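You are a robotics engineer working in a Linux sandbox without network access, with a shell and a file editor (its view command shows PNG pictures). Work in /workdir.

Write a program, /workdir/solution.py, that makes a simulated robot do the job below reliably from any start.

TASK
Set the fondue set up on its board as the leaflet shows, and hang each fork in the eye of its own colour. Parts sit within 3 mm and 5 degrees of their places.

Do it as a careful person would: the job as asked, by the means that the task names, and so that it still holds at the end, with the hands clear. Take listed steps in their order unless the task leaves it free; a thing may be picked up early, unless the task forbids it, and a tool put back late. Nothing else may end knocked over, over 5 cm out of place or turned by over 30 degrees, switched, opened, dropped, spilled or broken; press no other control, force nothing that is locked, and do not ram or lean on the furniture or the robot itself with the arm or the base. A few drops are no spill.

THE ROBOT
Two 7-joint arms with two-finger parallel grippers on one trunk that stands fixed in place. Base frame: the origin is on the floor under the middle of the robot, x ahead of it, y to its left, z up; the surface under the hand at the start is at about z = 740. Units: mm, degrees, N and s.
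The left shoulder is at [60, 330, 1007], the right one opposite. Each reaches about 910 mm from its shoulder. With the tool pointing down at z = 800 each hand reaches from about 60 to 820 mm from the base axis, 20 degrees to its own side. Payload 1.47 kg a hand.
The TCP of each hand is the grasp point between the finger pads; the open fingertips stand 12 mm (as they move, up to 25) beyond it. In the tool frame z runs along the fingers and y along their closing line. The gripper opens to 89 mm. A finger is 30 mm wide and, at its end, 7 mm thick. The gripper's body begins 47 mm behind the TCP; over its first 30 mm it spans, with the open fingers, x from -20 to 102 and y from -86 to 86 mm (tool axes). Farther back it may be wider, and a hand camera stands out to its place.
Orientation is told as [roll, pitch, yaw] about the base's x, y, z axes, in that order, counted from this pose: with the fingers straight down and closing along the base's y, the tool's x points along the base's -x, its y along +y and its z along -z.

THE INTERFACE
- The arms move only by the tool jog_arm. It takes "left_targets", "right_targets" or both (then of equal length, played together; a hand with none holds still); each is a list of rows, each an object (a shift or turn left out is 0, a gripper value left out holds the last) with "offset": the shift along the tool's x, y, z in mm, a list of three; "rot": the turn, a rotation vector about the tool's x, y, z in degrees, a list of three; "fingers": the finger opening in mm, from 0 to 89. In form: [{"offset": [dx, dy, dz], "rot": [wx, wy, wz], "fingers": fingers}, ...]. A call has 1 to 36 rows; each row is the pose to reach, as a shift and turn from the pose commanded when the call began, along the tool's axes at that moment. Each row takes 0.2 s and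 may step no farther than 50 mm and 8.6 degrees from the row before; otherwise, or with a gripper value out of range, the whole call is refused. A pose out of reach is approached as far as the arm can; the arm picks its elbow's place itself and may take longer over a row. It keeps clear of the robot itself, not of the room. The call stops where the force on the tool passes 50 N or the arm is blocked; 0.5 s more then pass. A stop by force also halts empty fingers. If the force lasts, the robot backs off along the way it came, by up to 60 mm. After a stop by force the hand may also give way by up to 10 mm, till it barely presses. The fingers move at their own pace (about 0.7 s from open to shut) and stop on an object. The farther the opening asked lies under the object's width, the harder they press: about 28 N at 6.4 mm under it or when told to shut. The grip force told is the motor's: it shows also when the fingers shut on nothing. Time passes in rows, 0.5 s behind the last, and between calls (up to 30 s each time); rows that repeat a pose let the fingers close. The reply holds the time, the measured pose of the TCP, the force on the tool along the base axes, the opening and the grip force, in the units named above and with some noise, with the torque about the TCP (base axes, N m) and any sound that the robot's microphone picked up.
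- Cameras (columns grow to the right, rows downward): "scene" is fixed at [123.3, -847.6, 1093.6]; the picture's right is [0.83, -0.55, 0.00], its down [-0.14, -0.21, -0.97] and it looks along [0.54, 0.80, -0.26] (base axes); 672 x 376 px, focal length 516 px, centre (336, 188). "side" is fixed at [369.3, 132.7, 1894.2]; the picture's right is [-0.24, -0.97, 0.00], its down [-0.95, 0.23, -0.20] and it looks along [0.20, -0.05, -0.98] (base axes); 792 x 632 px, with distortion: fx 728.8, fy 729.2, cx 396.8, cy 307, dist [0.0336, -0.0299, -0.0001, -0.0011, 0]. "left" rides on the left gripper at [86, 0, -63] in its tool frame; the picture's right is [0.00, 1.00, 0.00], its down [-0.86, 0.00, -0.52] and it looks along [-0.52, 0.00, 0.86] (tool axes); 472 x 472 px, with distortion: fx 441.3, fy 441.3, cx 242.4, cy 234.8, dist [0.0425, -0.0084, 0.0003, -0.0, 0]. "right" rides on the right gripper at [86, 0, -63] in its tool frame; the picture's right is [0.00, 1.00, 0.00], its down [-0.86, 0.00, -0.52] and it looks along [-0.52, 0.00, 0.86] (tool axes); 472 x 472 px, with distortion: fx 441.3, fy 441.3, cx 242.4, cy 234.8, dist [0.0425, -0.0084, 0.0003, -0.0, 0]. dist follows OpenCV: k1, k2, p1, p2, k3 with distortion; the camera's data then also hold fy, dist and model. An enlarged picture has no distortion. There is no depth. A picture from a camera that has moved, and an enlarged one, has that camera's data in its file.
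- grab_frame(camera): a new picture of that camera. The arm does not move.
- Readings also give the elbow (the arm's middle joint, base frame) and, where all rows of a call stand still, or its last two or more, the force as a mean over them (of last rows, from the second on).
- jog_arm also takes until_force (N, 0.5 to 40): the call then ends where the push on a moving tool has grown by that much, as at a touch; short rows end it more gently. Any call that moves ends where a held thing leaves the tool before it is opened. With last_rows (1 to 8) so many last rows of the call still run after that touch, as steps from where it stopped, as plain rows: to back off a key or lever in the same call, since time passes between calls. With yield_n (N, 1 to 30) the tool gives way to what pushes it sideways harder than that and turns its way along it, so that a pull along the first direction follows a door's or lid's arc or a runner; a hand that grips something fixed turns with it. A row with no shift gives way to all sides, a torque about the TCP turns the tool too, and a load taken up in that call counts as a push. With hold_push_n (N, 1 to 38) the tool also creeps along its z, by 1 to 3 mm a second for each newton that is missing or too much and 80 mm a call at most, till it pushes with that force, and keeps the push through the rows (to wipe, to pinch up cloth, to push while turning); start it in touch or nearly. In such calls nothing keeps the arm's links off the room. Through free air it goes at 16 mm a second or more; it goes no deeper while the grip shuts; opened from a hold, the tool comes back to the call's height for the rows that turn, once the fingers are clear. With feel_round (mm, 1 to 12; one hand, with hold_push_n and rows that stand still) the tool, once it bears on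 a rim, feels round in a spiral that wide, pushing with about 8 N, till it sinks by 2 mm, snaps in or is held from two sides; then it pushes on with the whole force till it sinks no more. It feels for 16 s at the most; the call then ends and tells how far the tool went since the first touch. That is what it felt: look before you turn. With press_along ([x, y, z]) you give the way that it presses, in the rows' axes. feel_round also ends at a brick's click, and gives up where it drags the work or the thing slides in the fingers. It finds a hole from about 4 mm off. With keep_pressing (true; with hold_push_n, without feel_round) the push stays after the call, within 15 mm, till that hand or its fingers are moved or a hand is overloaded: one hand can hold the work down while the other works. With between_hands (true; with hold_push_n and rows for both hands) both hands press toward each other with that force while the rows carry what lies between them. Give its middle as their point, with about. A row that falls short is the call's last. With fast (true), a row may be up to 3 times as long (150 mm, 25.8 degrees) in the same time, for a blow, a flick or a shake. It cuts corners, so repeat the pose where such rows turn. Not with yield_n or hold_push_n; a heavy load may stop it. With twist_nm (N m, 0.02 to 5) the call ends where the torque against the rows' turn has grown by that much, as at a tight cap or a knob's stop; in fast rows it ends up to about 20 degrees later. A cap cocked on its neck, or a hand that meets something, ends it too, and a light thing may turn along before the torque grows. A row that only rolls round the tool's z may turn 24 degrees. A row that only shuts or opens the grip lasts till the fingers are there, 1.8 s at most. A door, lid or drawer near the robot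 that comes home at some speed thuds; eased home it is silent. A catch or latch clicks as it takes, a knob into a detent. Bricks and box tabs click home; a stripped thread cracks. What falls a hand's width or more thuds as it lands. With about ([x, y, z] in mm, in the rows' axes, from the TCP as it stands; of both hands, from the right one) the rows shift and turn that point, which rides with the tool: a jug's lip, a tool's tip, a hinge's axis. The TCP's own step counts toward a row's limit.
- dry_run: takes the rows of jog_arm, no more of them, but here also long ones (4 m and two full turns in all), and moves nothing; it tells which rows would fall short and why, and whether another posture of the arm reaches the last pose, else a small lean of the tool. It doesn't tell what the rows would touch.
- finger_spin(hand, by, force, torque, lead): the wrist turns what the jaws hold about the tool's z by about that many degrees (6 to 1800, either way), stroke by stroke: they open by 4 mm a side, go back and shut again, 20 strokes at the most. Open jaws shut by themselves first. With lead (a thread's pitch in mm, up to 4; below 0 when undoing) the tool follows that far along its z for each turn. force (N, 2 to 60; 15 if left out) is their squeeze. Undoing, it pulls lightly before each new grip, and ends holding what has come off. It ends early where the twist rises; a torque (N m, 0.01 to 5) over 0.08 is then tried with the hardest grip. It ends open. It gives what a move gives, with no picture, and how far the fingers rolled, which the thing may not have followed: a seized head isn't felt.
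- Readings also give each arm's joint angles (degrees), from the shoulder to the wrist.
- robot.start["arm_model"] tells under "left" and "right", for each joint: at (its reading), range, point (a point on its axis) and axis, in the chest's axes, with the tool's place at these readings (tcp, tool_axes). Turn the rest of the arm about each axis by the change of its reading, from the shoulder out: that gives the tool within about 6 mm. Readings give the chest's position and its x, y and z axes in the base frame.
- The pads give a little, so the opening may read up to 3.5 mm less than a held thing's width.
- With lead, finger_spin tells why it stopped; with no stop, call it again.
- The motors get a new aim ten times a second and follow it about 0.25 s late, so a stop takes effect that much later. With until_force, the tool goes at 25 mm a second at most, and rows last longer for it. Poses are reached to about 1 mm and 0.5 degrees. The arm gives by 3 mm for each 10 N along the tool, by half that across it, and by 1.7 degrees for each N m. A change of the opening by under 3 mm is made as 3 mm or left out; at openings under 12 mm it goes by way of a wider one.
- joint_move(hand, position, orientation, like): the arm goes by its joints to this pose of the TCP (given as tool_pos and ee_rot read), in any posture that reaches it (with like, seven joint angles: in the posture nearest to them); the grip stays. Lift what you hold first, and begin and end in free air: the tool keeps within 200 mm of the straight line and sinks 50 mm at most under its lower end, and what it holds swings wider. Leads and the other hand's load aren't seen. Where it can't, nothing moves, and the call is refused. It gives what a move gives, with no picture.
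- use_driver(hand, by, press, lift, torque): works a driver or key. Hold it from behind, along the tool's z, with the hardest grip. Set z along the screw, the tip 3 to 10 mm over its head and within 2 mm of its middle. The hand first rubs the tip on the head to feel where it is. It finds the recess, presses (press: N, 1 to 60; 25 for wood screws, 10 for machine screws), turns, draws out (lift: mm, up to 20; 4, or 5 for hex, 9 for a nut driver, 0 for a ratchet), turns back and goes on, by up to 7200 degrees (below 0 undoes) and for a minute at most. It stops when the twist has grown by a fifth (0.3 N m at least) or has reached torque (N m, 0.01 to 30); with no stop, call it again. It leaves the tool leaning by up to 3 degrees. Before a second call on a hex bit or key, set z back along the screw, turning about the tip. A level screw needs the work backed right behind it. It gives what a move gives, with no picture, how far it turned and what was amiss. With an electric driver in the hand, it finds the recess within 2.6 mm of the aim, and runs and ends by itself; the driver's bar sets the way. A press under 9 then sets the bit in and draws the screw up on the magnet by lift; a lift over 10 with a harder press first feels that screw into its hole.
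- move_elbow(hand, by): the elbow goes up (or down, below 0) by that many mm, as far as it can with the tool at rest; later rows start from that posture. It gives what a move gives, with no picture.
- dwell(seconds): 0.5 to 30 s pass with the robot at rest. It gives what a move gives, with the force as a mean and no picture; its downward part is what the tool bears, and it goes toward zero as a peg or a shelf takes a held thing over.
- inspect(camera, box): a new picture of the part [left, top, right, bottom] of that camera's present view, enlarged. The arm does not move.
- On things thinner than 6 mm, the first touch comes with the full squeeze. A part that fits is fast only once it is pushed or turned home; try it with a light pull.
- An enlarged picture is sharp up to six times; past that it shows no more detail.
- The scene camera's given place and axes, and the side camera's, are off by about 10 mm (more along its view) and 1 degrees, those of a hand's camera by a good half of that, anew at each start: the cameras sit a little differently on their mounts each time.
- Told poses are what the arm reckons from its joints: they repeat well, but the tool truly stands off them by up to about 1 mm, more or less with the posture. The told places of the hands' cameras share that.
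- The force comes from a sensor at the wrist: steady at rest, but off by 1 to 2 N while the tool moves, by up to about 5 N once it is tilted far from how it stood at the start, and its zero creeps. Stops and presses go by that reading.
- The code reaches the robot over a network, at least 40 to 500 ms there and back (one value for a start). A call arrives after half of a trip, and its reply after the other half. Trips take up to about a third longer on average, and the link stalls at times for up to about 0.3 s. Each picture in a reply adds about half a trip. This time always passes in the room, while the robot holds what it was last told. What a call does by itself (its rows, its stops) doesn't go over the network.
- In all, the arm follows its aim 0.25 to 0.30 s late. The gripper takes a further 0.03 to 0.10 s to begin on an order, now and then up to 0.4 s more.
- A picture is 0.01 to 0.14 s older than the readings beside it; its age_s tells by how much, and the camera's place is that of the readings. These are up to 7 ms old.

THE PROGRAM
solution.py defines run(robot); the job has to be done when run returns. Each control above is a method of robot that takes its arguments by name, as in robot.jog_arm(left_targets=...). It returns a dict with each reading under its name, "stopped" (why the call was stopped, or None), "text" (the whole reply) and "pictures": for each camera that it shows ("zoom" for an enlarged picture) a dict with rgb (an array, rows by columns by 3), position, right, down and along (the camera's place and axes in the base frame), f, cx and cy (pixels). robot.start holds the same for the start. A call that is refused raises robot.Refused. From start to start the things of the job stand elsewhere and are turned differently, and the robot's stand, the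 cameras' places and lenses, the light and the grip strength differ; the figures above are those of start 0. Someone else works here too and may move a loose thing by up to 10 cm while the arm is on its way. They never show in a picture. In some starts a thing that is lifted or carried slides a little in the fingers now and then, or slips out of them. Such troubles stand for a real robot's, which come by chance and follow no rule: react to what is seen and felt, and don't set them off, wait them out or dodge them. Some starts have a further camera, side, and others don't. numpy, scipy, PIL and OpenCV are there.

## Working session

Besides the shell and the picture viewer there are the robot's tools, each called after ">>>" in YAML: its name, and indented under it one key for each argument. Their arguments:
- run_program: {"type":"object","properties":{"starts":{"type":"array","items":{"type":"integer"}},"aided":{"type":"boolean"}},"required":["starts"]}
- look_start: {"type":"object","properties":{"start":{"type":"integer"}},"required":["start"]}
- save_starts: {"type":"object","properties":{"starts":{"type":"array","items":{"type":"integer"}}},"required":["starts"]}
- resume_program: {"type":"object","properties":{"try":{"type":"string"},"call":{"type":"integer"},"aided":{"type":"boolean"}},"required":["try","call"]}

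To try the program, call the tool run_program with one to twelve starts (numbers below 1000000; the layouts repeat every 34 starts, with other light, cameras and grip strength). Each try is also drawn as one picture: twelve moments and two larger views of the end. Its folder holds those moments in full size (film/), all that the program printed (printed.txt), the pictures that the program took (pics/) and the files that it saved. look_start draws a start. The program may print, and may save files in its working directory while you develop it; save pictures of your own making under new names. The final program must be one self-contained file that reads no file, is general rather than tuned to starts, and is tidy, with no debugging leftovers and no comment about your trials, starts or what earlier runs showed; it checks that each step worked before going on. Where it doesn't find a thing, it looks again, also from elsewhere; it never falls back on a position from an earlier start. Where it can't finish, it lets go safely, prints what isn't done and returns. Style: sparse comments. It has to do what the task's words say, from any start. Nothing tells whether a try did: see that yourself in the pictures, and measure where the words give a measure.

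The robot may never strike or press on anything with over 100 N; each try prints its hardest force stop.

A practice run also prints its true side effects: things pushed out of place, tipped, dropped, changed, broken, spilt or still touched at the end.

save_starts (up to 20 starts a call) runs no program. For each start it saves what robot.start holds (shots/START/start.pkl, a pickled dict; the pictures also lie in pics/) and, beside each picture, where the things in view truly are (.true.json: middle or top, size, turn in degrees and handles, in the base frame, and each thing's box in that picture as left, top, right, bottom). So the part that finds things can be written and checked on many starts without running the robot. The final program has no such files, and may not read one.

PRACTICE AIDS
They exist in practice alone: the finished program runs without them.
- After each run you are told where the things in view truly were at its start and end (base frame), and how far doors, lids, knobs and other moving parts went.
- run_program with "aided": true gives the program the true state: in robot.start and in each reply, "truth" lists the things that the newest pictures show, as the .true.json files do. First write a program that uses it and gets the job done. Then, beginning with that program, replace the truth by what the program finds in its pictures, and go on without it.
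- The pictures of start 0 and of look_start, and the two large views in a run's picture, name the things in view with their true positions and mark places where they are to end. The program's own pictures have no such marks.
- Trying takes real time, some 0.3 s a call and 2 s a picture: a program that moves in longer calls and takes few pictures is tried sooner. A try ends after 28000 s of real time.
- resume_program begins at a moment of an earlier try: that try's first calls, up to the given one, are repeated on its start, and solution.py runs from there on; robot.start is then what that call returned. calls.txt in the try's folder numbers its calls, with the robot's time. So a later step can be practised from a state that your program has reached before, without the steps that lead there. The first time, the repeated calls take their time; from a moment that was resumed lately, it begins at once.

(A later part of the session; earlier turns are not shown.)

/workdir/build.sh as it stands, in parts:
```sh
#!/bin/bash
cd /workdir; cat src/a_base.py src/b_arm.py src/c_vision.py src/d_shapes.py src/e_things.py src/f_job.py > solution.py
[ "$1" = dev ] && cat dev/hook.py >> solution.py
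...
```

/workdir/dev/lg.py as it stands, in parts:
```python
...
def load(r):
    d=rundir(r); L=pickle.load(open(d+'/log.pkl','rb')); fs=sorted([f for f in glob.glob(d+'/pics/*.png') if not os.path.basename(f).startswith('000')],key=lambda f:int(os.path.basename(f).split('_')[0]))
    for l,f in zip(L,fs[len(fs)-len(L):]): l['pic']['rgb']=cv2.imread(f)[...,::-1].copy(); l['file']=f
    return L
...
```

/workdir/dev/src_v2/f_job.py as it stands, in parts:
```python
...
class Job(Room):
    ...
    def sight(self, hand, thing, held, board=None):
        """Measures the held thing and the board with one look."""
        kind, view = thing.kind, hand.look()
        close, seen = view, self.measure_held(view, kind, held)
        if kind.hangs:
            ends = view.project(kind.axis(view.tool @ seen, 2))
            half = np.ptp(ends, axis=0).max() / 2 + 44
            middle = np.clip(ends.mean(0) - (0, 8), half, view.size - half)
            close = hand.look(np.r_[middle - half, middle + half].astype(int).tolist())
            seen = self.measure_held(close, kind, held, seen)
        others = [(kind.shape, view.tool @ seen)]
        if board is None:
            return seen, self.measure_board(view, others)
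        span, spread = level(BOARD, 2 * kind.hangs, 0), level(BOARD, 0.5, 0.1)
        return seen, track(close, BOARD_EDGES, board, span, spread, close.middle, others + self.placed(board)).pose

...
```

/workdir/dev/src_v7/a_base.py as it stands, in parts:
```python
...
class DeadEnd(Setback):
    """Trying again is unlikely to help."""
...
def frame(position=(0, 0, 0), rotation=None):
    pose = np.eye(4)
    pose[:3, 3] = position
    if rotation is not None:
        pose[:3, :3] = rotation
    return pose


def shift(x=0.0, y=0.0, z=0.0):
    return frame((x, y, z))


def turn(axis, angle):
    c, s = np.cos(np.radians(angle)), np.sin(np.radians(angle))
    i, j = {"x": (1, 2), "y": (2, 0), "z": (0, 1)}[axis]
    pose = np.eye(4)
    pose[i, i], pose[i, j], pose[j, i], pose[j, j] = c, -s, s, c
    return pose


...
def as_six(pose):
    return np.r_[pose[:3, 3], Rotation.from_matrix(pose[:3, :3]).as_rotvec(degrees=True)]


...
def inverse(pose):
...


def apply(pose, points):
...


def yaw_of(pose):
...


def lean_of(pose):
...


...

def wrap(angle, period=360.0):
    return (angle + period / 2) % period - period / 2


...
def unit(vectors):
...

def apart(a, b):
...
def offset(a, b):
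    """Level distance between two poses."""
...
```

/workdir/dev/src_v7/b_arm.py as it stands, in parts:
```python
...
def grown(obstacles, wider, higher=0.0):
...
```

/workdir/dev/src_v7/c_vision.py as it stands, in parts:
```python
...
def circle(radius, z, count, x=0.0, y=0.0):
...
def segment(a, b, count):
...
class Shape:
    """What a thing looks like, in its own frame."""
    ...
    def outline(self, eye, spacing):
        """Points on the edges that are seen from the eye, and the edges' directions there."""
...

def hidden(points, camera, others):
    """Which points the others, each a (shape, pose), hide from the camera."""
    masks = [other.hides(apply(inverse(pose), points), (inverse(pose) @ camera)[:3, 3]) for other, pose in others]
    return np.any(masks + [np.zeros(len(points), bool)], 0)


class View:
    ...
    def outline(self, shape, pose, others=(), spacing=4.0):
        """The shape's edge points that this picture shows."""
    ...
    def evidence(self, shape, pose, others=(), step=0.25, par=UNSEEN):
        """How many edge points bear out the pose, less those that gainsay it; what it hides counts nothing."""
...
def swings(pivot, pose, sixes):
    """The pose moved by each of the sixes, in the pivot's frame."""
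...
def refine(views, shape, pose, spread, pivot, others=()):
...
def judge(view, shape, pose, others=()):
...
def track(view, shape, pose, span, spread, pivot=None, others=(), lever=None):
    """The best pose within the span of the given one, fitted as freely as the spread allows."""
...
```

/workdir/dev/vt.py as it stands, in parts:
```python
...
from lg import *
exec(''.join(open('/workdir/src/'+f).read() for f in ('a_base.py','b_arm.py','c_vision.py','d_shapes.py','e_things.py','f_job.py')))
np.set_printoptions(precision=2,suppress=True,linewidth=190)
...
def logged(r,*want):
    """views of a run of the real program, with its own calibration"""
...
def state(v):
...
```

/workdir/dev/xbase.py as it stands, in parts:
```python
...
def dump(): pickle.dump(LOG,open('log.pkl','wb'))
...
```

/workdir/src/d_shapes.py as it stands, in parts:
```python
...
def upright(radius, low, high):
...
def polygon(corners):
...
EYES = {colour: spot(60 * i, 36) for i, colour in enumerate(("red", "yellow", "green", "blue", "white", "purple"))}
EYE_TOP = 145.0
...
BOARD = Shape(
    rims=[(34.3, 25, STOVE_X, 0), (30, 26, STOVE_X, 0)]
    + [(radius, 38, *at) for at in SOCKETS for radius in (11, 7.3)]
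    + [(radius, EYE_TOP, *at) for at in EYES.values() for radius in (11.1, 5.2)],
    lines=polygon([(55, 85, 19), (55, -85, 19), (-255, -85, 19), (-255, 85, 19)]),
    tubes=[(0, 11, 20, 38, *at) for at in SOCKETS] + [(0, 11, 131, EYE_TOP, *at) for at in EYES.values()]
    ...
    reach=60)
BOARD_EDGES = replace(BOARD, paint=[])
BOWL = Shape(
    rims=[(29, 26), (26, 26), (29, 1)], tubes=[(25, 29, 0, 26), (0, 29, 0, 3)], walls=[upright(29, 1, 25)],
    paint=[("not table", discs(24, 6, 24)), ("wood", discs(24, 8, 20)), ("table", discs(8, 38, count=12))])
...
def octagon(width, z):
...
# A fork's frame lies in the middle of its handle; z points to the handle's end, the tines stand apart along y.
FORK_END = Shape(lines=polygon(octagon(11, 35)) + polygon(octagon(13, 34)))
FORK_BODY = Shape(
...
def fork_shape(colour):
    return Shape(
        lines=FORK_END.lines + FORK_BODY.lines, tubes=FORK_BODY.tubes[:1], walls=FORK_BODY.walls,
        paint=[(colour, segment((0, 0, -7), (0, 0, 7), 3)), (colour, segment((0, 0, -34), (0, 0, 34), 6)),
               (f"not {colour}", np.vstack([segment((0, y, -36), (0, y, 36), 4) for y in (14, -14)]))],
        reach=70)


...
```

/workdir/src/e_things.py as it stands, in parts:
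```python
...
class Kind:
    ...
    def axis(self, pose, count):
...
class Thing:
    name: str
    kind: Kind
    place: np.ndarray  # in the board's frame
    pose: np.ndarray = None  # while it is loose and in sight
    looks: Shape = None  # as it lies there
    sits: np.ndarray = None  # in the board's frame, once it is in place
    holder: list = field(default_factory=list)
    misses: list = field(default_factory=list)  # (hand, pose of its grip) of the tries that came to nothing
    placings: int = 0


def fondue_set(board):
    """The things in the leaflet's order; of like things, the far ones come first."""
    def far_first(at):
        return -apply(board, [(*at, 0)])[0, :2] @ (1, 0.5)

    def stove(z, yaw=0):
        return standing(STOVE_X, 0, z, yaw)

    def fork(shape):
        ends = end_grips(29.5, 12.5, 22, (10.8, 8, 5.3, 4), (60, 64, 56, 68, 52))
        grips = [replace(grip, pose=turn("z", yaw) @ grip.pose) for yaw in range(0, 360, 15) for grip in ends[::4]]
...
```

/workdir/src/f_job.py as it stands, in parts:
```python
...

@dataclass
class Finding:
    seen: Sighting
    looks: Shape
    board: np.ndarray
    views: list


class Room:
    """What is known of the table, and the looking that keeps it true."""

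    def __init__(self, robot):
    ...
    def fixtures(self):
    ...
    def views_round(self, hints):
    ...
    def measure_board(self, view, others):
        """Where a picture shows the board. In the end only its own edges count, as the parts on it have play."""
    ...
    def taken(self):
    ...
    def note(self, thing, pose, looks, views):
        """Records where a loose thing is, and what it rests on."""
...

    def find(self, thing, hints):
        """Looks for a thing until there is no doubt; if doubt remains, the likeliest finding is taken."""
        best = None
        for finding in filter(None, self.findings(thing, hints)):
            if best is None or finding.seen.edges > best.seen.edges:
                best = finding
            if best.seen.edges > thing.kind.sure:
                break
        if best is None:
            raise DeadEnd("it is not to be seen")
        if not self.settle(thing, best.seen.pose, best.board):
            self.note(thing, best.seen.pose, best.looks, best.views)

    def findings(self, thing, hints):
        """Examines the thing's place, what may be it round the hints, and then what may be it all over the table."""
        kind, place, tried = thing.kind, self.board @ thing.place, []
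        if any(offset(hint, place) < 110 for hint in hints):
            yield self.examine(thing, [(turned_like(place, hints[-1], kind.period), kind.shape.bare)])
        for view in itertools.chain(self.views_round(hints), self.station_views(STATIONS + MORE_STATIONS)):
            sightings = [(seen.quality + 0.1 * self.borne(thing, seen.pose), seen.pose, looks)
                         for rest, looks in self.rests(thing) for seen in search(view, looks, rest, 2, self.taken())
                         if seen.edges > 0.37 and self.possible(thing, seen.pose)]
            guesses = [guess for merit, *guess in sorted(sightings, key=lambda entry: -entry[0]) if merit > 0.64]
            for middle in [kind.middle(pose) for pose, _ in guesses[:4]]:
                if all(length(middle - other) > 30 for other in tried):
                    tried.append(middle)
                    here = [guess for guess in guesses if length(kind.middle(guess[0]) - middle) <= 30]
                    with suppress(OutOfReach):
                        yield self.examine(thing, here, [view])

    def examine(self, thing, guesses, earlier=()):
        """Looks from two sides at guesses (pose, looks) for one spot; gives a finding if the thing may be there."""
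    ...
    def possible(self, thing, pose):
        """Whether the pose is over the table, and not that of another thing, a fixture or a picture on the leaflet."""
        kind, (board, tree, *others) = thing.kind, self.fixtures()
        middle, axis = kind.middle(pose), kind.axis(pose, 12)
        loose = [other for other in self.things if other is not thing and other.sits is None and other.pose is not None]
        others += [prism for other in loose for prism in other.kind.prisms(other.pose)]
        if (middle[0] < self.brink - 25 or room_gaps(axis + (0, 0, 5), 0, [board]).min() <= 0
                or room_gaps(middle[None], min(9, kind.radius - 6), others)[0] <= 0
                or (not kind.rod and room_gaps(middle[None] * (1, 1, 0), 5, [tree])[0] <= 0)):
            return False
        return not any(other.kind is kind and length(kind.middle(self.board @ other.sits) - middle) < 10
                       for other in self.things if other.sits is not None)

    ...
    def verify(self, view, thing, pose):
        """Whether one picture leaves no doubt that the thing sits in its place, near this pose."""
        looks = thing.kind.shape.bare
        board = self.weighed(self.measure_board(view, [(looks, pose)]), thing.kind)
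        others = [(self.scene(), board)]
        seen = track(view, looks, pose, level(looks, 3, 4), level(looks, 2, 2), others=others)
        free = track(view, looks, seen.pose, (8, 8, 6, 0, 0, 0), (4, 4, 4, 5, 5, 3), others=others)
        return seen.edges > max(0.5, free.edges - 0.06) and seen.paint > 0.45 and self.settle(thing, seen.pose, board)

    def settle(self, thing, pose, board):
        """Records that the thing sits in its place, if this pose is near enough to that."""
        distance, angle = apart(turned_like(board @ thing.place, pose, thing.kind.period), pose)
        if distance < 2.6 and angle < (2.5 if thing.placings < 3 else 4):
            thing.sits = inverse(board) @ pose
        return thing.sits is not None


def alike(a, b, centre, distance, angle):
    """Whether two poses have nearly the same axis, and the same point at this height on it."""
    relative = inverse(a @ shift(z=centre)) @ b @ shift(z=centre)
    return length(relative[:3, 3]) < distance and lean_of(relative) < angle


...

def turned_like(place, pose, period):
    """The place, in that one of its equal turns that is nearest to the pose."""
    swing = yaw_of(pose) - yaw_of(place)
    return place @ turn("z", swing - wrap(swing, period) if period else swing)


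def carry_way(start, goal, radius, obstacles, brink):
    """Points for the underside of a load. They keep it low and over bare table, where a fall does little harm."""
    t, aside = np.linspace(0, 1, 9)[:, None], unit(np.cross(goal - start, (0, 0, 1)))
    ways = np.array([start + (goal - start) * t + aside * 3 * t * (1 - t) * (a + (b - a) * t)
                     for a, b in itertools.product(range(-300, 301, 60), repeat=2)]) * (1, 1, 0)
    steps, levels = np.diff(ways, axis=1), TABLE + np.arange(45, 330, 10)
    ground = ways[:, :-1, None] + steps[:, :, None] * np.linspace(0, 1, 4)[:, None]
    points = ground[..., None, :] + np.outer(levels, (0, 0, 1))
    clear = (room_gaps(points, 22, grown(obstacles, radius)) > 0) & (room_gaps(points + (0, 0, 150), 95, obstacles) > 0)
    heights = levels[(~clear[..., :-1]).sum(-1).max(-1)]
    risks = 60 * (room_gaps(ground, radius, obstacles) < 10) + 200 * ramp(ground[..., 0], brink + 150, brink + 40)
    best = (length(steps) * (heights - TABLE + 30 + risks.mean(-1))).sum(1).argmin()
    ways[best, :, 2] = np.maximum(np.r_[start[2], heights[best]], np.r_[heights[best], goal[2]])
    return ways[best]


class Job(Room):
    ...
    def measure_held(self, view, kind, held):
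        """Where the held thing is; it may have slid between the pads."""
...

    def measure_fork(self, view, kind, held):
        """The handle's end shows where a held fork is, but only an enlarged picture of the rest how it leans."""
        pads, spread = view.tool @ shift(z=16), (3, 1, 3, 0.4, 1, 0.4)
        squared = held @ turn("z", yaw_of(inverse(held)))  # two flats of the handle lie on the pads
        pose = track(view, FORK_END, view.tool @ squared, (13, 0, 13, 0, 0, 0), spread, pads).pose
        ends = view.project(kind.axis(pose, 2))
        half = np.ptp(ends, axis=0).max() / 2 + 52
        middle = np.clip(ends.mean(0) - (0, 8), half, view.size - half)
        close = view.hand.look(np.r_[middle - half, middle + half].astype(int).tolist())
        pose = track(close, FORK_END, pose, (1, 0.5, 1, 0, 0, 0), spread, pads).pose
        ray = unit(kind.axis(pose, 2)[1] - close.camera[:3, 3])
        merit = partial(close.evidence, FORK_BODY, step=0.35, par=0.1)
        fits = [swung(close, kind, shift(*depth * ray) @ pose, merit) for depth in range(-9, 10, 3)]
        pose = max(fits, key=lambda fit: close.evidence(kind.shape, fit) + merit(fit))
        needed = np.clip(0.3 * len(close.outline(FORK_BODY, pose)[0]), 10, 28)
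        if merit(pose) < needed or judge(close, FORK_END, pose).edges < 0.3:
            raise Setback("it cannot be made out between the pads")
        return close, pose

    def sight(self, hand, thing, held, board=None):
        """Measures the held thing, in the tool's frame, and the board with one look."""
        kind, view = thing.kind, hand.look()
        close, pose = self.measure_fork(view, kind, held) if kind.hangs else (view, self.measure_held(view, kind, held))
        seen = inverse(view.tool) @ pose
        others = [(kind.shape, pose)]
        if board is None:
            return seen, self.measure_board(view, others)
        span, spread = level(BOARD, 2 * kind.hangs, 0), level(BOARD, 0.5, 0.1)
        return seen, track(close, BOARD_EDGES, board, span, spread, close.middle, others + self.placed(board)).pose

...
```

View /workdir/dev/m.png

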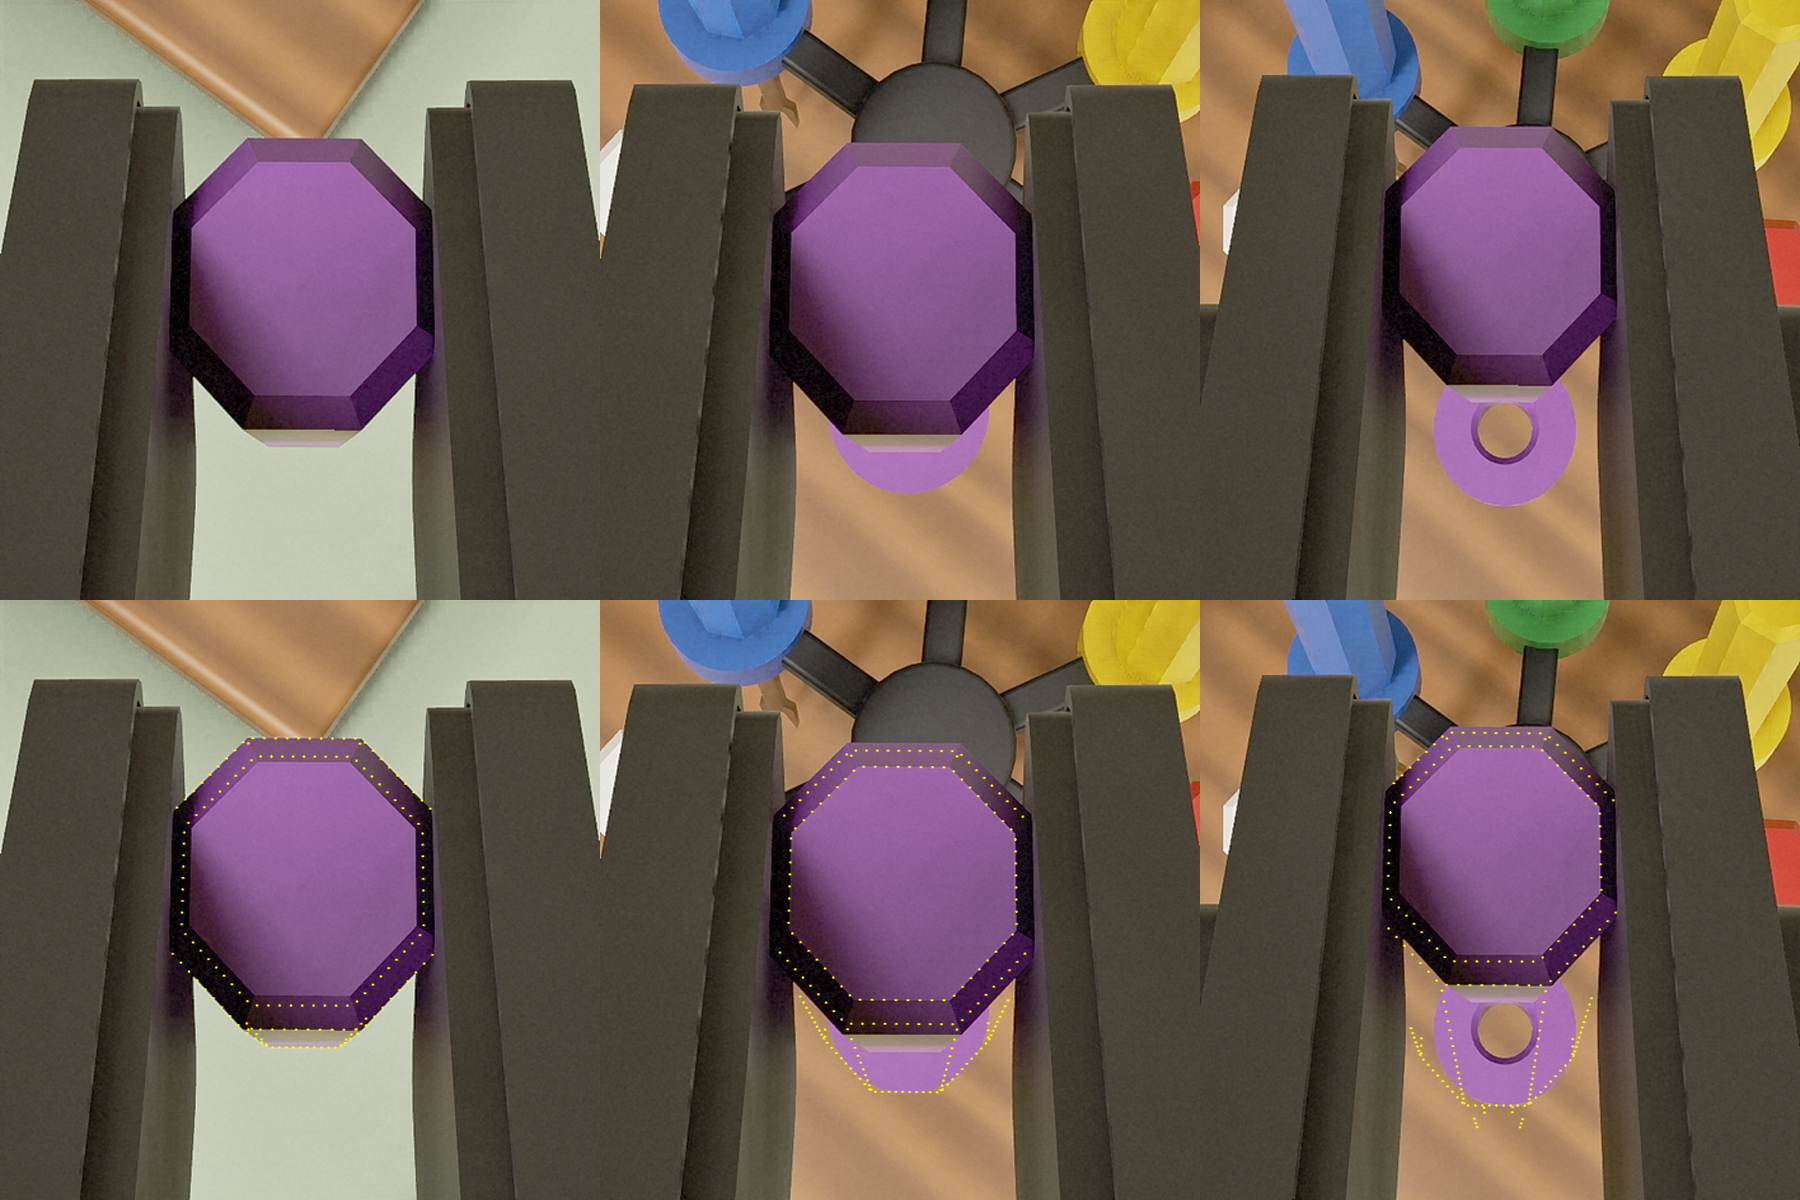

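```bash
cd /workdir/dev; cat > b8.py <<'E'
from vt import *
import glob,pickle
D=[]
for r in sorted(glob.glob('../runs/03[0-3]_*')):
    V=[v for v in logged(r,*[a+' '+c for a in('sight','hover') for c in EYES])]
    V=[(a,b) for a,b in zip(V,V[1:]) if a.focus<500 and b.focus>500]
    for a,b in V:
        D.append(dict(run=r,call=a.l['call'],tag=a.tag,held=a.l['extra']['held']))
print(len(D))
W=np.arange(9.8,11.3,.1); Z=np.arange(33.2,34.3,.1); M=np.zeros((len(Z),len(W))); n=0; dep=[]
for r in sorted(glob.glob('../runs/033_*')):
    V=[v for v in logged(r,*['sight '+c for c in EYES])]
    for view,close in zip(V[::2],V[1::2]):
        held=view.l['extra']['held']; pads, spread = view.tool @ shift(z=16), (3, 1, .7, 0.4, 1, 0.4)
        squared = held @ turn("z", yaw_of(inverse(held))); OUT=Shape(lines=polygon(octagon(13,33.7)))
        pose = track(view, FORK_END, view.tool @ squared, (6, 0, 6, 0, 0, 0), spread, pads).pose
        pose = track(close, OUT, pose, (1, 0.5, 3, 0, 0, 0), (3,1,3,.01,.01,.01), pads).pose
        if judge(close,OUT,pose).edges<.4: continue
        n+=1; dep.append(as_six(inverse(view.tool@squared)@pose)[2])
        for j,w in enumerate(W):
            for i,z in enumerate(Z):
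                S=Shape(lines=polygon(octagon(w,35+33.7-z))); M[i,j]+=judge(close,S,pose).edges
M/=n; print(n,np.median(dep)); print('     ',W)
for z,m in zip(Z,M): print('%.1f'%(35-z),m)
E
OMP_NUM_THREADS=1 python b8.py
```

```text
312
48 0.27977583928236527
      [ 9.8  9.9 10.  10.1 10.2 10.3 10.4 10.5 10.6 10.7 10.8 10.9 11.  11.1 11.2]
1.8 [0.31 0.47 0.61 0.7  0.72 0.69 0.61 0.51 0.42 0.33 0.26 0.2  0.17 0.17 0.18]
1.7 [0.3  0.44 0.58 0.67 0.69 0.66 0.6  0.52 0.44 0.36 0.29 0.23 0.19 0.17 0.17]
1.6 [0.28 0.41 0.53 0.62 0.65 0.63 0.58 0.52 0.45 0.38 0.32 0.26 0.21 0.18 0.17]
1.5 [0.27 0.38 0.48 0.56 0.6  0.6  0.56 0.51 0.46 0.4  0.35 0.29 0.24 0.19 0.17]
1.4 [0.27 0.35 0.42 0.49 0.54 0.56 0.54 0.51 0.46 0.41 0.36 0.32 0.27 0.22 0.19]
1.3 [0.26 0.32 0.38 0.43 0.48 0.51 0.51 0.49 0.46 0.42 0.38 0.34 0.29 0.25 0.21]
1.2 [0.25 0.3  0.33 0.37 0.42 0.45 0.47 0.47 0.45 0.42 0.39 0.35 0.31 0.27 0.24]
1.1 [0.25 0.28 0.3  0.32 0.36 0.4  0.43 0.45 0.44 0.42 0.39 0.36 0.33 0.3  0.26]
1.0 [0.24 0.26 0.27 0.29 0.31 0.34 0.38 0.41 0.42 0.41 0.39 0.37 0.34 0.31 0.28]
0.9 [0.23 0.24 0.25 0.26 0.27 0.3  0.34 0.37 0.39 0.39 0.39 0.37 0.35 0.33 0.3 ]
0.8 [0.21 0.22 0.23 0.23 0.24 0.26 0.3  0.33 0.36 0.37 0.37 0.37 0.35 0.33 0.32]
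```

```bash
cd /workdir/dev; cat > b8.py <<'E'
from vt import *
import glob,pickle
W=np.arange(9.9,10.8,.1); Z=np.arange(1.4,3.1,.2); M=np.zeros((len(Z),len(W))); n=0; dep=[]
for r in sorted(glob.glob('../runs/03[23]_*')):
    V=[v for v in logged(r,*['sight '+c for c in EYES])]
    for view,close in zip(V[::2],V[1::2]):
        held=view.l['extra']['held']; pads, spread = view.tool @ shift(z=16), (3, 1, .7, 0.4, 1, 0.4)
        squared = held @ turn("z", yaw_of(inverse(held))); OUT=Shape(lines=polygon(octagon(13.1,33)))
        pose = track(view, FORK_END, view.tool @ squared, (6, 0, 6, 0, 0, 0), spread, pads).pose
        pose = track(close, OUT, pose, (1, 0.5, 3, 0, 0, 0), (3,1,3,.01,.01,.01), pads).pose
        if judge(close,OUT,pose).edges<.4: continue
        n+=1; dep.append(as_six(inverse(view.tool@squared)@pose)[2])
        for j,w in enumerate(W):
            for i,z in enumerate(Z):
                S=Shape(lines=polygon(octagon(w,33+z))); M[i,j]+=judge(close,S,pose).edges
M/=n; print(n,np.percentile(dep,[10,50,90])); print('   ',W)
for z,m in zip(Z,M): print('%.1f'%z,m)
E
OMP_NUM_THREADS=1 python b8.py
```

```text
83 [-0.73  0.29  1.27]
    [ 9.9 10.  10.1 10.2 10.3 10.4 10.5 10.6 10.7 10.8]
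1.4 [0.31 0.4  0.47 0.54 0.57 0.57 0.55 0.51 0.46 0.41]
1.6 [0.35 0.47 0.58 0.65 0.67 0.64 0.58 0.52 0.45 0.38]
1.8 [0.38 0.54 0.66 0.72 0.73 0.69 0.61 0.51 0.42 0.33]
2.0 [0.42 0.56 0.68 0.74 0.75 0.71 0.62 0.5  0.38 0.28]
2.2 [0.43 0.55 0.65 0.72 0.73 0.69 0.6  0.47 0.35 0.25]
2.4 [0.44 0.52 0.59 0.65 0.67 0.63 0.55 0.44 0.34 0.27]
2.6 [0.43 0.48 0.53 0.56 0.57 0.54 0.49 0.42 0.36 0.32]
2.8 [0.42 0.44 0.46 0.46 0.46 0.45 0.44 0.41 0.38 0.36]
3.0 [0.39 0.39 0.39 0.38 0.38 0.39 0.4  0.4  0.4  0.39]
```

```bash
cd /workdir; cp -r src dev/src_v8; python - <<'E'
p='src/d_shapes.py'; s=open(p).read()
old=s[s.index("FORK_END = "):s.index("        paint=[(colour, segment((0, 0, -7)")]
new='''FORK_END = Shape(lines=polygon(octagon(10.25, 35)) + polygon(octagon(13.1, 33)))
FORK_BODY = Shape(
    lines=polygon(octagon(13.1, -33)) + list(zip(octagon(13.1, 33), octagon(13.1, -33)))
    + [((0, side * 3.3, -129), (0, side * 3, -150)) for side in (1, -1)],
    tubes=[(0, 6.6, -33.3, 33.3), (0, 5.2, -35, 35), (0, 7.4, 32.4, 34)], walls=[upright(1.8, -124, -35)])


def fork_shape(colour):
    return Shape(
        lines=FORK_END.lines + FORK_BODY.lines, tubes=FORK_BODY.tubes[:2], walls=FORK_BODY.walls,
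'''
s=s.replace(old,new)
open(p,'w').write(s)
E
cd dev; cat > b9.py <<'E'
import sys,glob,pickle
src=sys.argv[1]
t=open('vt.py').read().replace("'/workdir/src/'","'%s/'"%src); exec(t)
rows=[]
for r in sorted(glob.glob('../runs/03[0-3]_*'))[int(sys.argv[3])::int(sys.argv[4])]:
    V=[v for v in logged(r,*[a+' '+c for a in('sight','hover') for c in EYES])]
    prev=None
    for view,close in [(a,b) for a,b in zip(V,V[1:]) if a.focus<500 and b.focus>500]:
        J,T=state(view); thing=T[view.tag.split()[1]]; kind=thing.kind; held=view.l['extra']['held']
        first=view.tag.startswith('sight')
        if first: H0=held
        else: held=prev
        view.hand.look=lambda box,c=close:c
        try:
            _,pose=J.measure_fork(view,kind,held); ok=True
        except Setback: ok=False; pose=view.tool@held
        seen=inverse(view.tool)@pose
        tips=lambda h:apply(h,[(0,0,-150)])[0]
        d=apply(inverse(held),[tips(seen)])[0]-(0,0,-150)
        rows.append(dict(run=r[8:],call=view.l['call'],tag=view.tag,ok=ok,d=d,end=judge(close,FORK_END,pose).edges,body=close.evidence(FORK_BODY,pose,step=.35,par=.1),n=len(close.outline(FORK_BODY,pose)[0]),tilt=180-lean_of(seen),first=first))
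        prev=seen
pickle.dump(rows,open(sys.argv[2],'wb'))
E
cat > b10.py <<'E'
import pickle,sys,numpy as np
np.set_printoptions(precision=2,suppress=True,linewidth=190)
for f in sys.argv[1:]:
    R=[r for g in f.split('+') for r in pickle.load(open(g,'rb'))]
    print(f,len(R),'fail',sum(not r['ok'] for r in R),'end',np.percentile([r['end'] for r in R],[0,2,10,50]),'body/n',np.percentile([r['body']/max(r['n'],1) for r in R],[0,2,10,50]))
    for first in (True,False):
        D=np.array([r['d'] for r in R if r['first']==first]); print('  first' if first else '  hover','median',np.median(D,0),'abs p50/90/98',np.percentile(np.abs(D),[50,90,98],axis=0).T.ravel())
    for r in R:
        if not r['ok'] or (not r['first'] and np.abs(r['d']).max()>1.5): print('    ',r['run'],r['call'],r['tag'],r['ok'],r['d'],'end %.2f body %.0f/%d tilt %.0f'%(r['end'],r['body'],r['n'],r['tilt']))
E
export OMP_NUM_THREADS=1; (python b9.py /workdir/dev/src_v8 fo.pkl 0 1 & python b9.py /workdir/src fn.pkl 0 1; wait); python b10.py fo.pkl fn.pkl
```

```text
fo.pkl 312 fail 1 end [0.24 0.46 0.59 0.65] body/n [0.1  0.43 0.51 0.61]
  first median [ 0.07  0.02 -0.06] abs p50/90/98 [0.31 1.57 9.61 0.41 0.97 1.29 0.47 1.51 2.55]
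  hover median [ 0.03  0.02 -0.05] abs p50/90/98 [0.07 0.24 0.65 0.1  0.28 0.47 0.19 0.67 2.43]
     030_start102 576 hover purple_fork True [-0.07 -0.06  1.74] end 0.70 body 95/142 tilt 68
     030_start103 612 sight white_fork False [ 0.  0. -0.] end 0.24 body 11/112 tilt 60
     030_start104 357 hover green_fork True [-0.03 -0.09 -2.9 ] end 0.67 body 103/152 tilt 65
     030_start104 451 hover red_fork True [ 0.25  0.72 -2.51] end 0.69 body 106/153 tilt 60
     033_start120 438 hover purple_fork True [ 8.76  0.6  -5.58] end 0.48 body 36/106 tilt 55
     033_start120 444 hover purple_fork True [-7.29  0.4   2.76] end 0.41 body 21/40 tilt 53
fn.pkl 312 fail 1 end [0.2  0.75 0.78 0.85] body/n [0.13 0.41 0.5  0.6 ]
  first median [0.96 0.01 0.4 ] abs p50/90/98 [1.07 2.3  8.82 0.41 1.03 1.26 0.54 1.35 2.33]
  hover median [ 0.03  0.01 -0.03] abs p50/90/98 [0.06 0.2  1.46 0.1  0.28 0.51 0.14 0.47 0.84]
     030_start100 396 hover white_fork True [1.88 0.42 0.46] end 0.90 body 71/139 tilt 60
     030_start103 612 sight white_fork False [ 0.  0. -0.] end 0.20 body 14/110 tilt 60
     030_start104 451 hover red_fork True [ 0.29  0.7  -3.12] end 0.90 body 105/155 tilt 60
     030_start105 435 hover white_fork True [ 0.25 -0.64 -2.03] end 0.88 body 83/157 tilt 60
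     032_start116 391 hover white_fork True [ 1.52 -0.01  0.11] end 0.78 body 91/154 tilt 64
     033_start120 438 hover purple_fork True [7.16 0.59 0.7 ] end 0.79 body 35/86 tilt 54
     033_start120 444 hover purple_fork True [-6.77  0.02 -0.39] end 0.85 body 21/27 tilt 52
```

```bash
cd /workdir/dev; cat > b11.py <<'E'
from vt import *
import glob
W=np.arange(12.4,13.7,.1); Z=np.arange(-31,-37.5,-1.); M=np.zeros((2,len(Z),len(W))); n=np.zeros(2)
REST=Shape(lines=FORK_END.lines+FORK_BODY.lines[16:],tubes=FORK_BODY.tubes[:2],walls=FORK_BODY.walls)
for r in sorted(glob.glob('../runs/03[23]_*')):
    V=[v for v in logged(r,*['sight '+c for c in EYES])]
    for view,close in zip(V[::2],V[1::2]):
        J,T=state(view); kind=T[view.tag.split()[1]].kind; held=view.l['extra']['held']; view.hand.look=lambda box,c=close:c
        try: _,pose=J.measure_fork(view,kind,held)
        except Setback: continue
        tilt=180-lean_of(inverse(view.tool)@pose)
        if tilt<58: continue
        end=frame(kind.axis(pose,2)[1],view.tool[:3,:3])
        poses=swings(end,pose,np.outer(np.arange(-1.5,1.5,.1),(0,0,0,0,1,0)))
        pose=max(poses,key=lambda p:close.evidence(REST,p))
        pose=refine([close],REST,pose,(1,1,1,.4,.5,.4),end); k=int(tilt>62); n[k]+=1
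        for j,w in enumerate(W):
            for i,z in enumerate(Z):
                S=Shape(lines=polygon(octagon(w,z)),tubes=[(0,w/2,z-.3,33.3),(0,7.4,32.4,34)]); M[k,i,j]+=judge(close,S,pose).edges
print(n)
for k in (0,1):
    print('     ',W)
    for z,m in zip(Z,M[k]/n[k]): print('%.1f'%z,m)
E
OMP_NUM_THREADS=1 python b11.py
```

```text
[37. 22.]
      [12.4 12.5 12.6 12.7 12.8 12.9 13.  13.1 13.2 13.3 13.4 13.5 13.6]
-31.0 [0.25 0.32 0.4  0.48 0.56 0.63 0.69 0.74 0.77 0.79 0.79 0.78 0.75]
-32.0 [0.41 0.49 0.57 0.65 0.71 0.76 0.79 0.8  0.81 0.79 0.76 0.72 0.66]
-33.0 [0.58 0.64 0.7  0.74 0.77 0.79 0.79 0.78 0.75 0.71 0.65 0.58 0.49]
-34.0 [0.67 0.71 0.73 0.74 0.74 0.73 0.71 0.66 0.61 0.54 0.45 0.37 0.28]
-35.0 [0.68 0.68 0.67 0.66 0.63 0.59 0.54 0.47 0.4  0.32 0.26 0.2  0.15]
-36.0 [0.6  0.57 0.54 0.51 0.46 0.4  0.34 0.28 0.22 0.17 0.14 0.11 0.09]
-37.0 [0.46 0.42 0.37 0.33 0.28 0.23 0.19 0.15 0.11 0.09 0.08 0.07 0.06]
      [12.4 12.5 12.6 12.7 12.8 12.9 13.  13.1 13.2 13.3 13.4 13.5 13.6]
-31.0 [0.17 0.21 0.26 0.31 0.36 0.41 0.47 0.52 0.57 0.61 0.65 0.68 0.7 ]
-32.0 [0.28 0.35 0.42 0.49 0.55 0.61 0.66 0.7  0.73 0.75 0.78 0.79 0.79]
-33.0 [0.48 0.55 0.62 0.67 0.72 0.76 0.79 0.81 0.82 0.82 0.81 0.79 0.75]
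-34.0 [0.65 0.7  0.74 0.77 0.8  0.81 0.81 0.81 0.78 0.74 0.69 0.63 0.56]
-35.0 [0.72 0.74 0.75 0.75 0.74 0.72 0.69 0.64 0.59 0.53 0.46 0.39 0.33]
-36.0 [0.65 0.64 0.62 0.59 0.56 0.51 0.45 0.4  0.35 0.3  0.24 0.2  0.16]
-37.0 [0.48 0.45 0.41 0.38 0.33 0.29 0.25 0.21 0.17 0.15 0.12 0.09 0.07]
```

```bash
cd /workdir; python - <<'E'
p='src/c_vision.py'; s=open(p).read()
s=s.replace('''def hidden(points, camera, others):''','''@dataclass
class Backdrop:
    """Points on edges behind a thing; what is in line with them cannot be told from them."""

    points: np.ndarray

    def hides(self, points, eye):
        return (unit(points - eye) @ unit(self.points - eye).T).max(1) > np.cos(0.006)


def hidden(points, camera, others):''')
open(p,'w').write(s)
p='src/d_shapes.py'; s=open(p).read()
s=s.replace('''BOARD_EDGES = replace(BOARD, paint=[])
''','''BOARD_EDGES = replace(BOARD, paint=[])
EYE_RIMS = Backdrop(np.vstack([circle(11.1, EYE_TOP, 48, *at) for at in EYES.values()]))
''')
open(p,'w').write(s)
p='src/f_job.py'; s=open(p).read()
s=s.replace("def measure_fork(self, view, kind, held):","def measure_fork(self, view, kind, held, board):")
s=s.replace('''        merit = partial(close.evidence, FORK_BODY, step=0.35, par=0.1)
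''','''        merit = partial(close.evidence, FORK_BODY, others=[(EYE_RIMS, board)], step=0.35, par=0.1)
''')
s=s.replace('''        pose = max(fits, key=lambda fit: close.evidence(kind.shape, fit) + merit(fit))
''','''        pose = max(fits, key=lambda fit: close.evidence(kind.shape, fit, [(EYE_RIMS, board)]) + merit(fit))
''')
s=s.replace("if merit(pose) < needed or","if merit(pose, others=()) < needed or")
s=s.replace('''        close, pose = self.measure_fork(view, kind, held) if kind.hangs else (view, self.measure_held(view, kind, held))
''','''        if kind.hangs:
            close, pose = self.measure_fork(view, kind, held, self.board if board is None else board)
        else:
            close, pose = view, self.measure_held(view, kind, held)
''')
open(p,'w').write(s)
E
cd dev; python - <<'E'
s=open('b9.py').read()
s=s.replace("_,pose=J.measure_fork(view,kind,held); ok=True","_,pose=J.measure_fork(view,kind,held,J.board if first else B); ok=True\n            if first: B=J.measure_board(view,[(kind.shape,pose)])")
open('b9.py','w').write(s)
E
export OMP_NUM_THREADS=1; (python b9.py /workdir/src f0.pkl 0 2 & python b9.py /workdir/src f1.pkl 1 2; wait); python b10.py f0.pkl+f1.pkl; python - <<'E'
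import pickle,numpy as np,collections
R=pickle.load(open('f0.pkl','rb'))+pickle.load(open('f1.pkl','rb'))
print(sorted(collections.Counter(int(round(r['tilt']/2)*2) for r in R if r['first']).items()))
for r in R:
    if r['tilt']<55 or (r['first'] and np.abs(r['d']).max()>4): print(r['run'],r['call'],r['tag'],r['d'].round(1),'%.2f %.0f/%d tilt %.1f'%(r['end'],r['body'],r['n'],r['tilt']))
E
```

```text
f0.pkl+f1.pkl 312 fail 1 end [0.2  0.74 0.78 0.85] body/n [0.13 0.42 0.5  0.6 ]
  first median [0.93 0.01 0.39] abs p50/90/98 [1.07 2.3  8.82 0.42 1.03 1.26 0.52 1.4  3.02]
  hover median [ 0.04  0.02 -0.04] abs p50/90/98 [0.06 0.22 0.72 0.11 0.28 0.44 0.16 0.5  2.1 ]
     030_start100 396 hover white_fork True [1.94 0.36 0.18] end 0.89 body 71/139 tilt 60
     030_start104 451 hover red_fork True [ 0.28  0.68 -3.02] end 0.90 body 105/155 tilt 60
     032_start116 391 hover white_fork True [ 1.52 -0.01  0.11] end 0.78 body 91/154 tilt 64
     030_start103 612 sight white_fork False [ 0.  0. -0.] end 0.20 body 14/110 tilt 60
     030_start105 435 hover white_fork True [ 0.28 -0.63 -2.22] end 0.88 body 82/157 tilt 60
     033_start122 361 hover blue_fork True [ 0.34 -0.17 -2.6 ] end 0.80 body 79/142 tilt 69
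     033_start124 502 hover red_fork True [ 0.76  0.44 -2.38] end 0.80 body 101/156 tilt 68
[(50, 1), (52, 14), (54, 1), (56, 24), (58, 4), (60, 68), (64, 20), (66, 1), (68, 23)]
030_start102 438 sight blue_fork [-6.1  0.2  1.4] 0.84 81/135 tilt 57.7
030_start104 354 sight green_fork [-8.8 -0.5  0.6] 0.89 92/144 tilt 64.9
030_start104 392 sight yellow_fork [-8.7 -0.6  0.9] 0.86 86/141 tilt 57.0
030_start104 425 sight blue_fork [ 0.5 -0.7  0.4] 0.88 60/124 tilt 52.0
030_start104 428 hover blue_fork [-0.  -0.   0.3] 0.88 76/125 tilt 51.9
030_start104 495 sight purple_fork [-4.5 -0.7  0.6] 0.89 75/133 tilt 58.5
031_start106 600 sight white_fork [0.3 1.3 0.4] 0.82 64/128 tilt 51.9
031_start106 603 hover white_fork [-0.  -0.1 -0.4] 0.83 58/129 tilt 51.9
031_start106 626 sight purple_fork [-8.4  0.  -0.6] 0.88 68/109 tilt 53.3
031_start106 629 hover purple_fork [-0.1  0.   0.6] 0.86 53/121 tilt 53.2
031_start108 345 sight green_fork [-7.3  0.2  0.8] 0.81 78/132 tilt 57.4
031_start108 391 sight blue_fork [-12.7   0.2   1.3] 0.85 76/118 tilt 55.9
031_start110 328 sight yellow_fork [ 0.2 -0.   0.4] 0.83 67/120 tilt 52.0
031_start110 331 hover yellow_fork [ 0.  -0.1 -0.2] 0.79 69/120 tilt 52.0
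032_start112 369 sight green_fork [ 0.7 -1.1 -0.1] 0.87 58/104 tilt 52.4
032_start112 372 hover green_fork [-0.   0.1 -0.2] 0.85 59/104 tilt 52.4
032_start114 320 sight yellow_fork [-11.1   0.    0.4] 0.89 75/128 tilt 56.4
032_start114 354 sight blue_fork [0.3 0.4 1.2] 0.93 58/116 tilt 51.8
032_start114 357 hover blue_fork [ 0.  -0.1  0.1] 0.91 59/116 tilt 51.8
032_start114 404 sight white_fork [-10.7   0.5  -0. ] 0.86 61/113 tilt 56.4
033_start113 392 sight blue_fork [ 1.5 -0.9  3.7] 0.84 76/131 tilt 52.2
033_start113 395 hover blue_fork [ 0.1 -0.1 -0. ] 0.83 76/130 tilt 52.3
031_start109 387 sight red_fork [-3.7  0.1 -0. ] 0.89 76/122 tilt 50.9
031_start109 390 hover red_fork [ 0.1 -0.1  0.1] 0.88 60/126 tilt 51.0
031_start111 421 sight white_fork [ 1.2  0.6 -0.3] 0.78 54/128 tilt 52.3
031_start111 424 hover white_fork [ 0.1  0.  -0.1] 0.80 43/127 tilt 52.4
032_start113 445 sight blue_fork [ 1.9 -0.9  3.8] 0.84 72/130 tilt 52.0
032_start113 448 hover blue_fork [ 0.2 -0.1 -0.1] 0.83 71/128 tilt 52.0
032_start113 499 sight white_fork [ 4.1 -0.3  2.3] 0.84 67/148 tilt 60.6
033_start118 374 sight green_fork [0.7 0.6 0.3] 0.84 65/130 tilt 52.1
033_start118 377 hover green_fork [-0.1  0.1  0.1] 0.85 78/131 tilt 52.1
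033_start118 397 sight yellow_fork [-6.5  0.2  0.9] 0.86 77/141 tilt 57.7
033_start118 429 sight blue_fork [-0.5  1.2  0.3] 0.90 58/131 tilt 51.8
033_start118 432 hover blue_fork [0.9 0.3 0.4] 0.86 80/133 tilt 52.1
033_start118 508 sight purple_fork [0.7 1.1 0.2] 0.89 75/131 tilt 52.0
033_start118 511 hover purple_fork [ 0.4 -0.2 -0. ] 0.88 77/131 tilt 52.2
033_start120 317 sight yellow_fork [-0.5  1.  -1.1] 0.89 77/111 tilt 51.9
033_start120 320 hover yellow_fork [ 0.  -0.1 -0.1] 0.89 64/108 tilt 51.9
033_start120 372 sight red_fork [-0.3 -0.1 -0.9] 0.86 73/113 tilt 52.0
033_start120 375 hover red_fork [0.1 0.  0.1] 0.85 67/113 tilt 52.1
033_start120 435 sight purple_fork [-0.7 -0.  -0.8] 0.88 21/28 tilt 52.1
033_start120 438 hover purple_fork [0.1 0.1 0. ] 0.84 24/28 tilt 52.2
033_start120 444 hover purple_fork [0.4 0.4 0.1] 0.85 22/28 tilt 52.3
```

```bash
cd /workdir; python - <<'E'
p='src/f_job.py'; s=open(p).read()
old=s[s.index("    def find(self, thing, hints):"):s.index("        for view in itertools.chain(self.views_round(hints)")]
new='''    def find(self, thing, hints):
        """Looks for a thing until there is no doubt; if doubt remains, the likeliest finding is taken."""
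        best, trust = None, 0.0
        for finding in filter(None, self.findings(thing, hints)):
            seated = thing.kind.rod is not None and thing.fits(finding.seen.pose, finding.board)
            if finding.seen.edges + 0.1 * seated > trust:
                best, trust = finding, finding.seen.edges + 0.1 * seated
            if trust > thing.kind.sure:
                break
        if best is None:
            raise DeadEnd("it is not to be seen")
        if not thing.settle(best.seen.pose, best.board):
            self.note(thing, best.seen.pose, best.looks, best.views)

    def findings(self, thing, hints):
        """Examines the thing's place, what may be it round the hints, and then what may be it all over the table."""
        kind, place, tried = thing.kind, self.board @ thing.place, []
        if any(offset(hint, place) < 110 for hint in hints):
            with suppress(OutOfReach):
                yield self.examine(thing, [(turned_like(place, hints[-1], kind.period), kind.shape.bare)])
'''
s=s.replace(old,new)
old=s[s.index("    def settle(self, thing, pose, board):"):s.index("def alike(a, b")]
s=s.replace("\n"+old,"\n\n")
s=s.replace("self.settle(thing, seen.pose, board)","thing.settle(seen.pose, board)")
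old=s[s.index("def turned_like(place"):s.index("def carry_way(")]
s=s.replace(old,"")
s=s.replace('''        kind, (board, tree, *others) = thing.kind, self.fixtures()
        middle, axis = kind.middle(pose), kind.axis(pose, 12)
''','''        kind, (board, tree, leaflet, *others) = thing.kind, self.fixtures()
        middle, axis = kind.middle(pose), kind.axis(pose, 12)
        steep_fork = kind.hangs and abs(lean_of(pose) - 90) > 30  # the leaflet's margin looks like one
        others += grown([leaflet], 20 * steep_fork)
''')
open(p,'w').write(s)
p='src/a_base.py'; a=open(p).read()
a=a.replace("def wrap(angle, period=360.0):",old+"def wrap(angle, period=360.0):")
open(p,'w').write(a)
p='src/e_things.py'; e=open(p).read()
e=e.replace('''    placings: int = 0

''','''    placings: int = 0

    def fits(self, pose, board):
        distance, angle = apart(turned_like(board @ self.place, pose, self.kind.period), pose)
        return distance < 2.6 and angle < (2.5 if self.placings < 3 else 4)

    def settle(self, pose, board):
        """Records that it sits in its place, if this pose is near enough to that."""
        if self.fits(pose, board):
            self.sits = inverse(board) @ pose
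        return self.sits is not None

''')
open(p,'w').write(e)
E
diff -r dev/src_v8 src | head -220; ./build.sh dev
```

```text
diff -r dev/src_v8/a_base.py src/a_base.py
102a103,108
> def turned_like(place, pose, period):
>     """The place, in that one of its equal turns that is nearest to the pose."""
>     swing = yaw_of(pose) - yaw_of(place)
>     return place @ turn("z", swing - wrap(swing, period) if period else swing)
> 
> 
diff -r dev/src_v8/c_vision.py src/c_vision.py
108a109,118
> @dataclass
> class Backdrop:
>     """Points on edges behind a thing; what is in line with them cannot be told from them."""
> 
>     points: np.ndarray
> 
>     def hides(self, points, eye):
>         return (unit(points - eye) @ unit(self.points - eye).T).max(1) > np.cos(0.006)
> 
> 
diff -r dev/src_v8/d_shapes.py src/d_shapes.py
43a44
> EYE_RIMS = Backdrop(np.vstack([circle(11.1, EYE_TOP, 48, *at) for at in EYES.values()]))
97c98
< FORK_END = Shape(lines=polygon(octagon(11, 35)) + polygon(octagon(13, 34)))
---
> FORK_END = Shape(lines=polygon(octagon(10.25, 35)) + polygon(octagon(13.1, 33)))
99c100
<     lines=polygon(octagon(13, -34)) + list(zip(octagon(13, 34), octagon(13, -34)))
---
>     lines=polygon(octagon(13.1, -33)) + list(zip(octagon(13.1, 33), octagon(13.1, -33)))
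101c102
<     tubes=[(0, 6.6, -34, 34.3), (0, 7.4, 33.4, 35)], walls=[upright(1.8, -124, -35)])
---
>     tubes=[(0, 6.6, -33.3, 33.3), (0, 5.2, -35, 35), (0, 7.4, 32.4, 34)], walls=[upright(1.8, -124, -35)])
106c107
<         lines=FORK_END.lines + FORK_BODY.lines, tubes=FORK_BODY.tubes[:1], walls=FORK_BODY.walls,
---
>         lines=FORK_END.lines + FORK_BODY.lines, tubes=FORK_BODY.tubes[:2], walls=FORK_BODY.walls,
diff -r dev/src_v8/e_things.py src/e_things.py
169a170,179
>     def fits(self, pose, board):
>         distance, angle = apart(turned_like(board @ self.place, pose, self.kind.period), pose)
>         return distance < 2.6 and angle < (2.5 if self.placings < 3 else 4)
> 
>     def settle(self, pose, board):
>         """Records that it sits in its place, if this pose is near enough to that."""
>         if self.fits(pose, board):
>             self.sits = inverse(board) @ pose
>         return self.sits is not None
> 
diff -r dev/src_v8/f_job.py src/f_job.py
255c255
<         best = None
---
>         best, trust = None, 0.0
257,259c257,260
<             if best is None or finding.seen.edges > best.seen.edges:
<                 best = finding
<             if best.seen.edges > thing.kind.sure:
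---
>             seated = thing.kind.rod is not None and thing.fits(finding.seen.pose, finding.board)
>             if finding.seen.edges + 0.1 * seated > trust:
>                 best, trust = finding, finding.seen.edges + 0.1 * seated
>             if trust > thing.kind.sure:
263c264
<         if not self.settle(thing, best.seen.pose, best.board):
---
>         if not thing.settle(best.seen.pose, best.board):
270c271,272
<             yield self.examine(thing, [(turned_like(place, hints[-1], kind.period), kind.shape.bare)])
---
>             with suppress(OutOfReach):
>                 yield self.examine(thing, [(turned_like(place, hints[-1], kind.period), kind.shape.bare)])
334c336
<         kind, (board, tree, *others) = thing.kind, self.fixtures()
---
>         kind, (board, tree, leaflet, *others) = thing.kind, self.fixtures()
335a338,339
>         steep_fork = kind.hangs and abs(lean_of(pose) - 90) > 30  # the leaflet's margin looks like one
>         others += grown([leaflet], 20 * steep_fork)
360,367c364
<         return seen.edges > max(0.5, free.edges - 0.06) and seen.paint > 0.45 and self.settle(thing, seen.pose, board)
< 
<     def settle(self, thing, pose, board):
<         """Records that the thing sits in its place, if this pose is near enough to that."""
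<         distance, angle = apart(turned_like(board @ thing.place, pose, thing.kind.period), pose)
<         if distance < 2.6 and angle < (2.5 if thing.placings < 3 else 4):
<             thing.sits = inverse(board) @ pose
<         return thing.sits is not None
---
>         return seen.edges > max(0.5, free.edges - 0.06) and seen.paint > 0.45 and thing.settle(seen.pose, board)
389,394d385
< def turned_like(place, pose, period):
<     """The place, in that one of its equal turns that is nearest to the pose."""
<     swing = yaw_of(pose) - yaw_of(place)
<     return place @ turn("z", swing - wrap(swing, period) if period else swing)
< 
< 
554c545
<     def measure_fork(self, view, kind, held):
---
>     def measure_fork(self, view, kind, held, board):
565c556
<         merit = partial(close.evidence, FORK_BODY, step=0.35, par=0.1)
---
>         merit = partial(close.evidence, FORK_BODY, others=[(EYE_RIMS, board)], step=0.35, par=0.1)
567c558
<         pose = max(fits, key=lambda fit: close.evidence(kind.shape, fit) + merit(fit))
---
>         pose = max(fits, key=lambda fit: close.evidence(kind.shape, fit, [(EYE_RIMS, board)]) + merit(fit))
569c560
<         if merit(pose) < needed or judge(close, FORK_END, pose).edges < 0.3:
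---
>         if merit(pose, others=()) < needed or judge(close, FORK_END, pose).edges < 0.3:
576c567,570
<         close, pose = self.measure_fork(view, kind, held) if kind.hangs else (view, self.measure_held(view, kind, held))
---
>         if kind.hangs:
>             close, pose = self.measure_fork(view, kind, held, self.board if board is None else board)
>         else:
>             close, pose = view, self.measure_held(view, kind, held)
```

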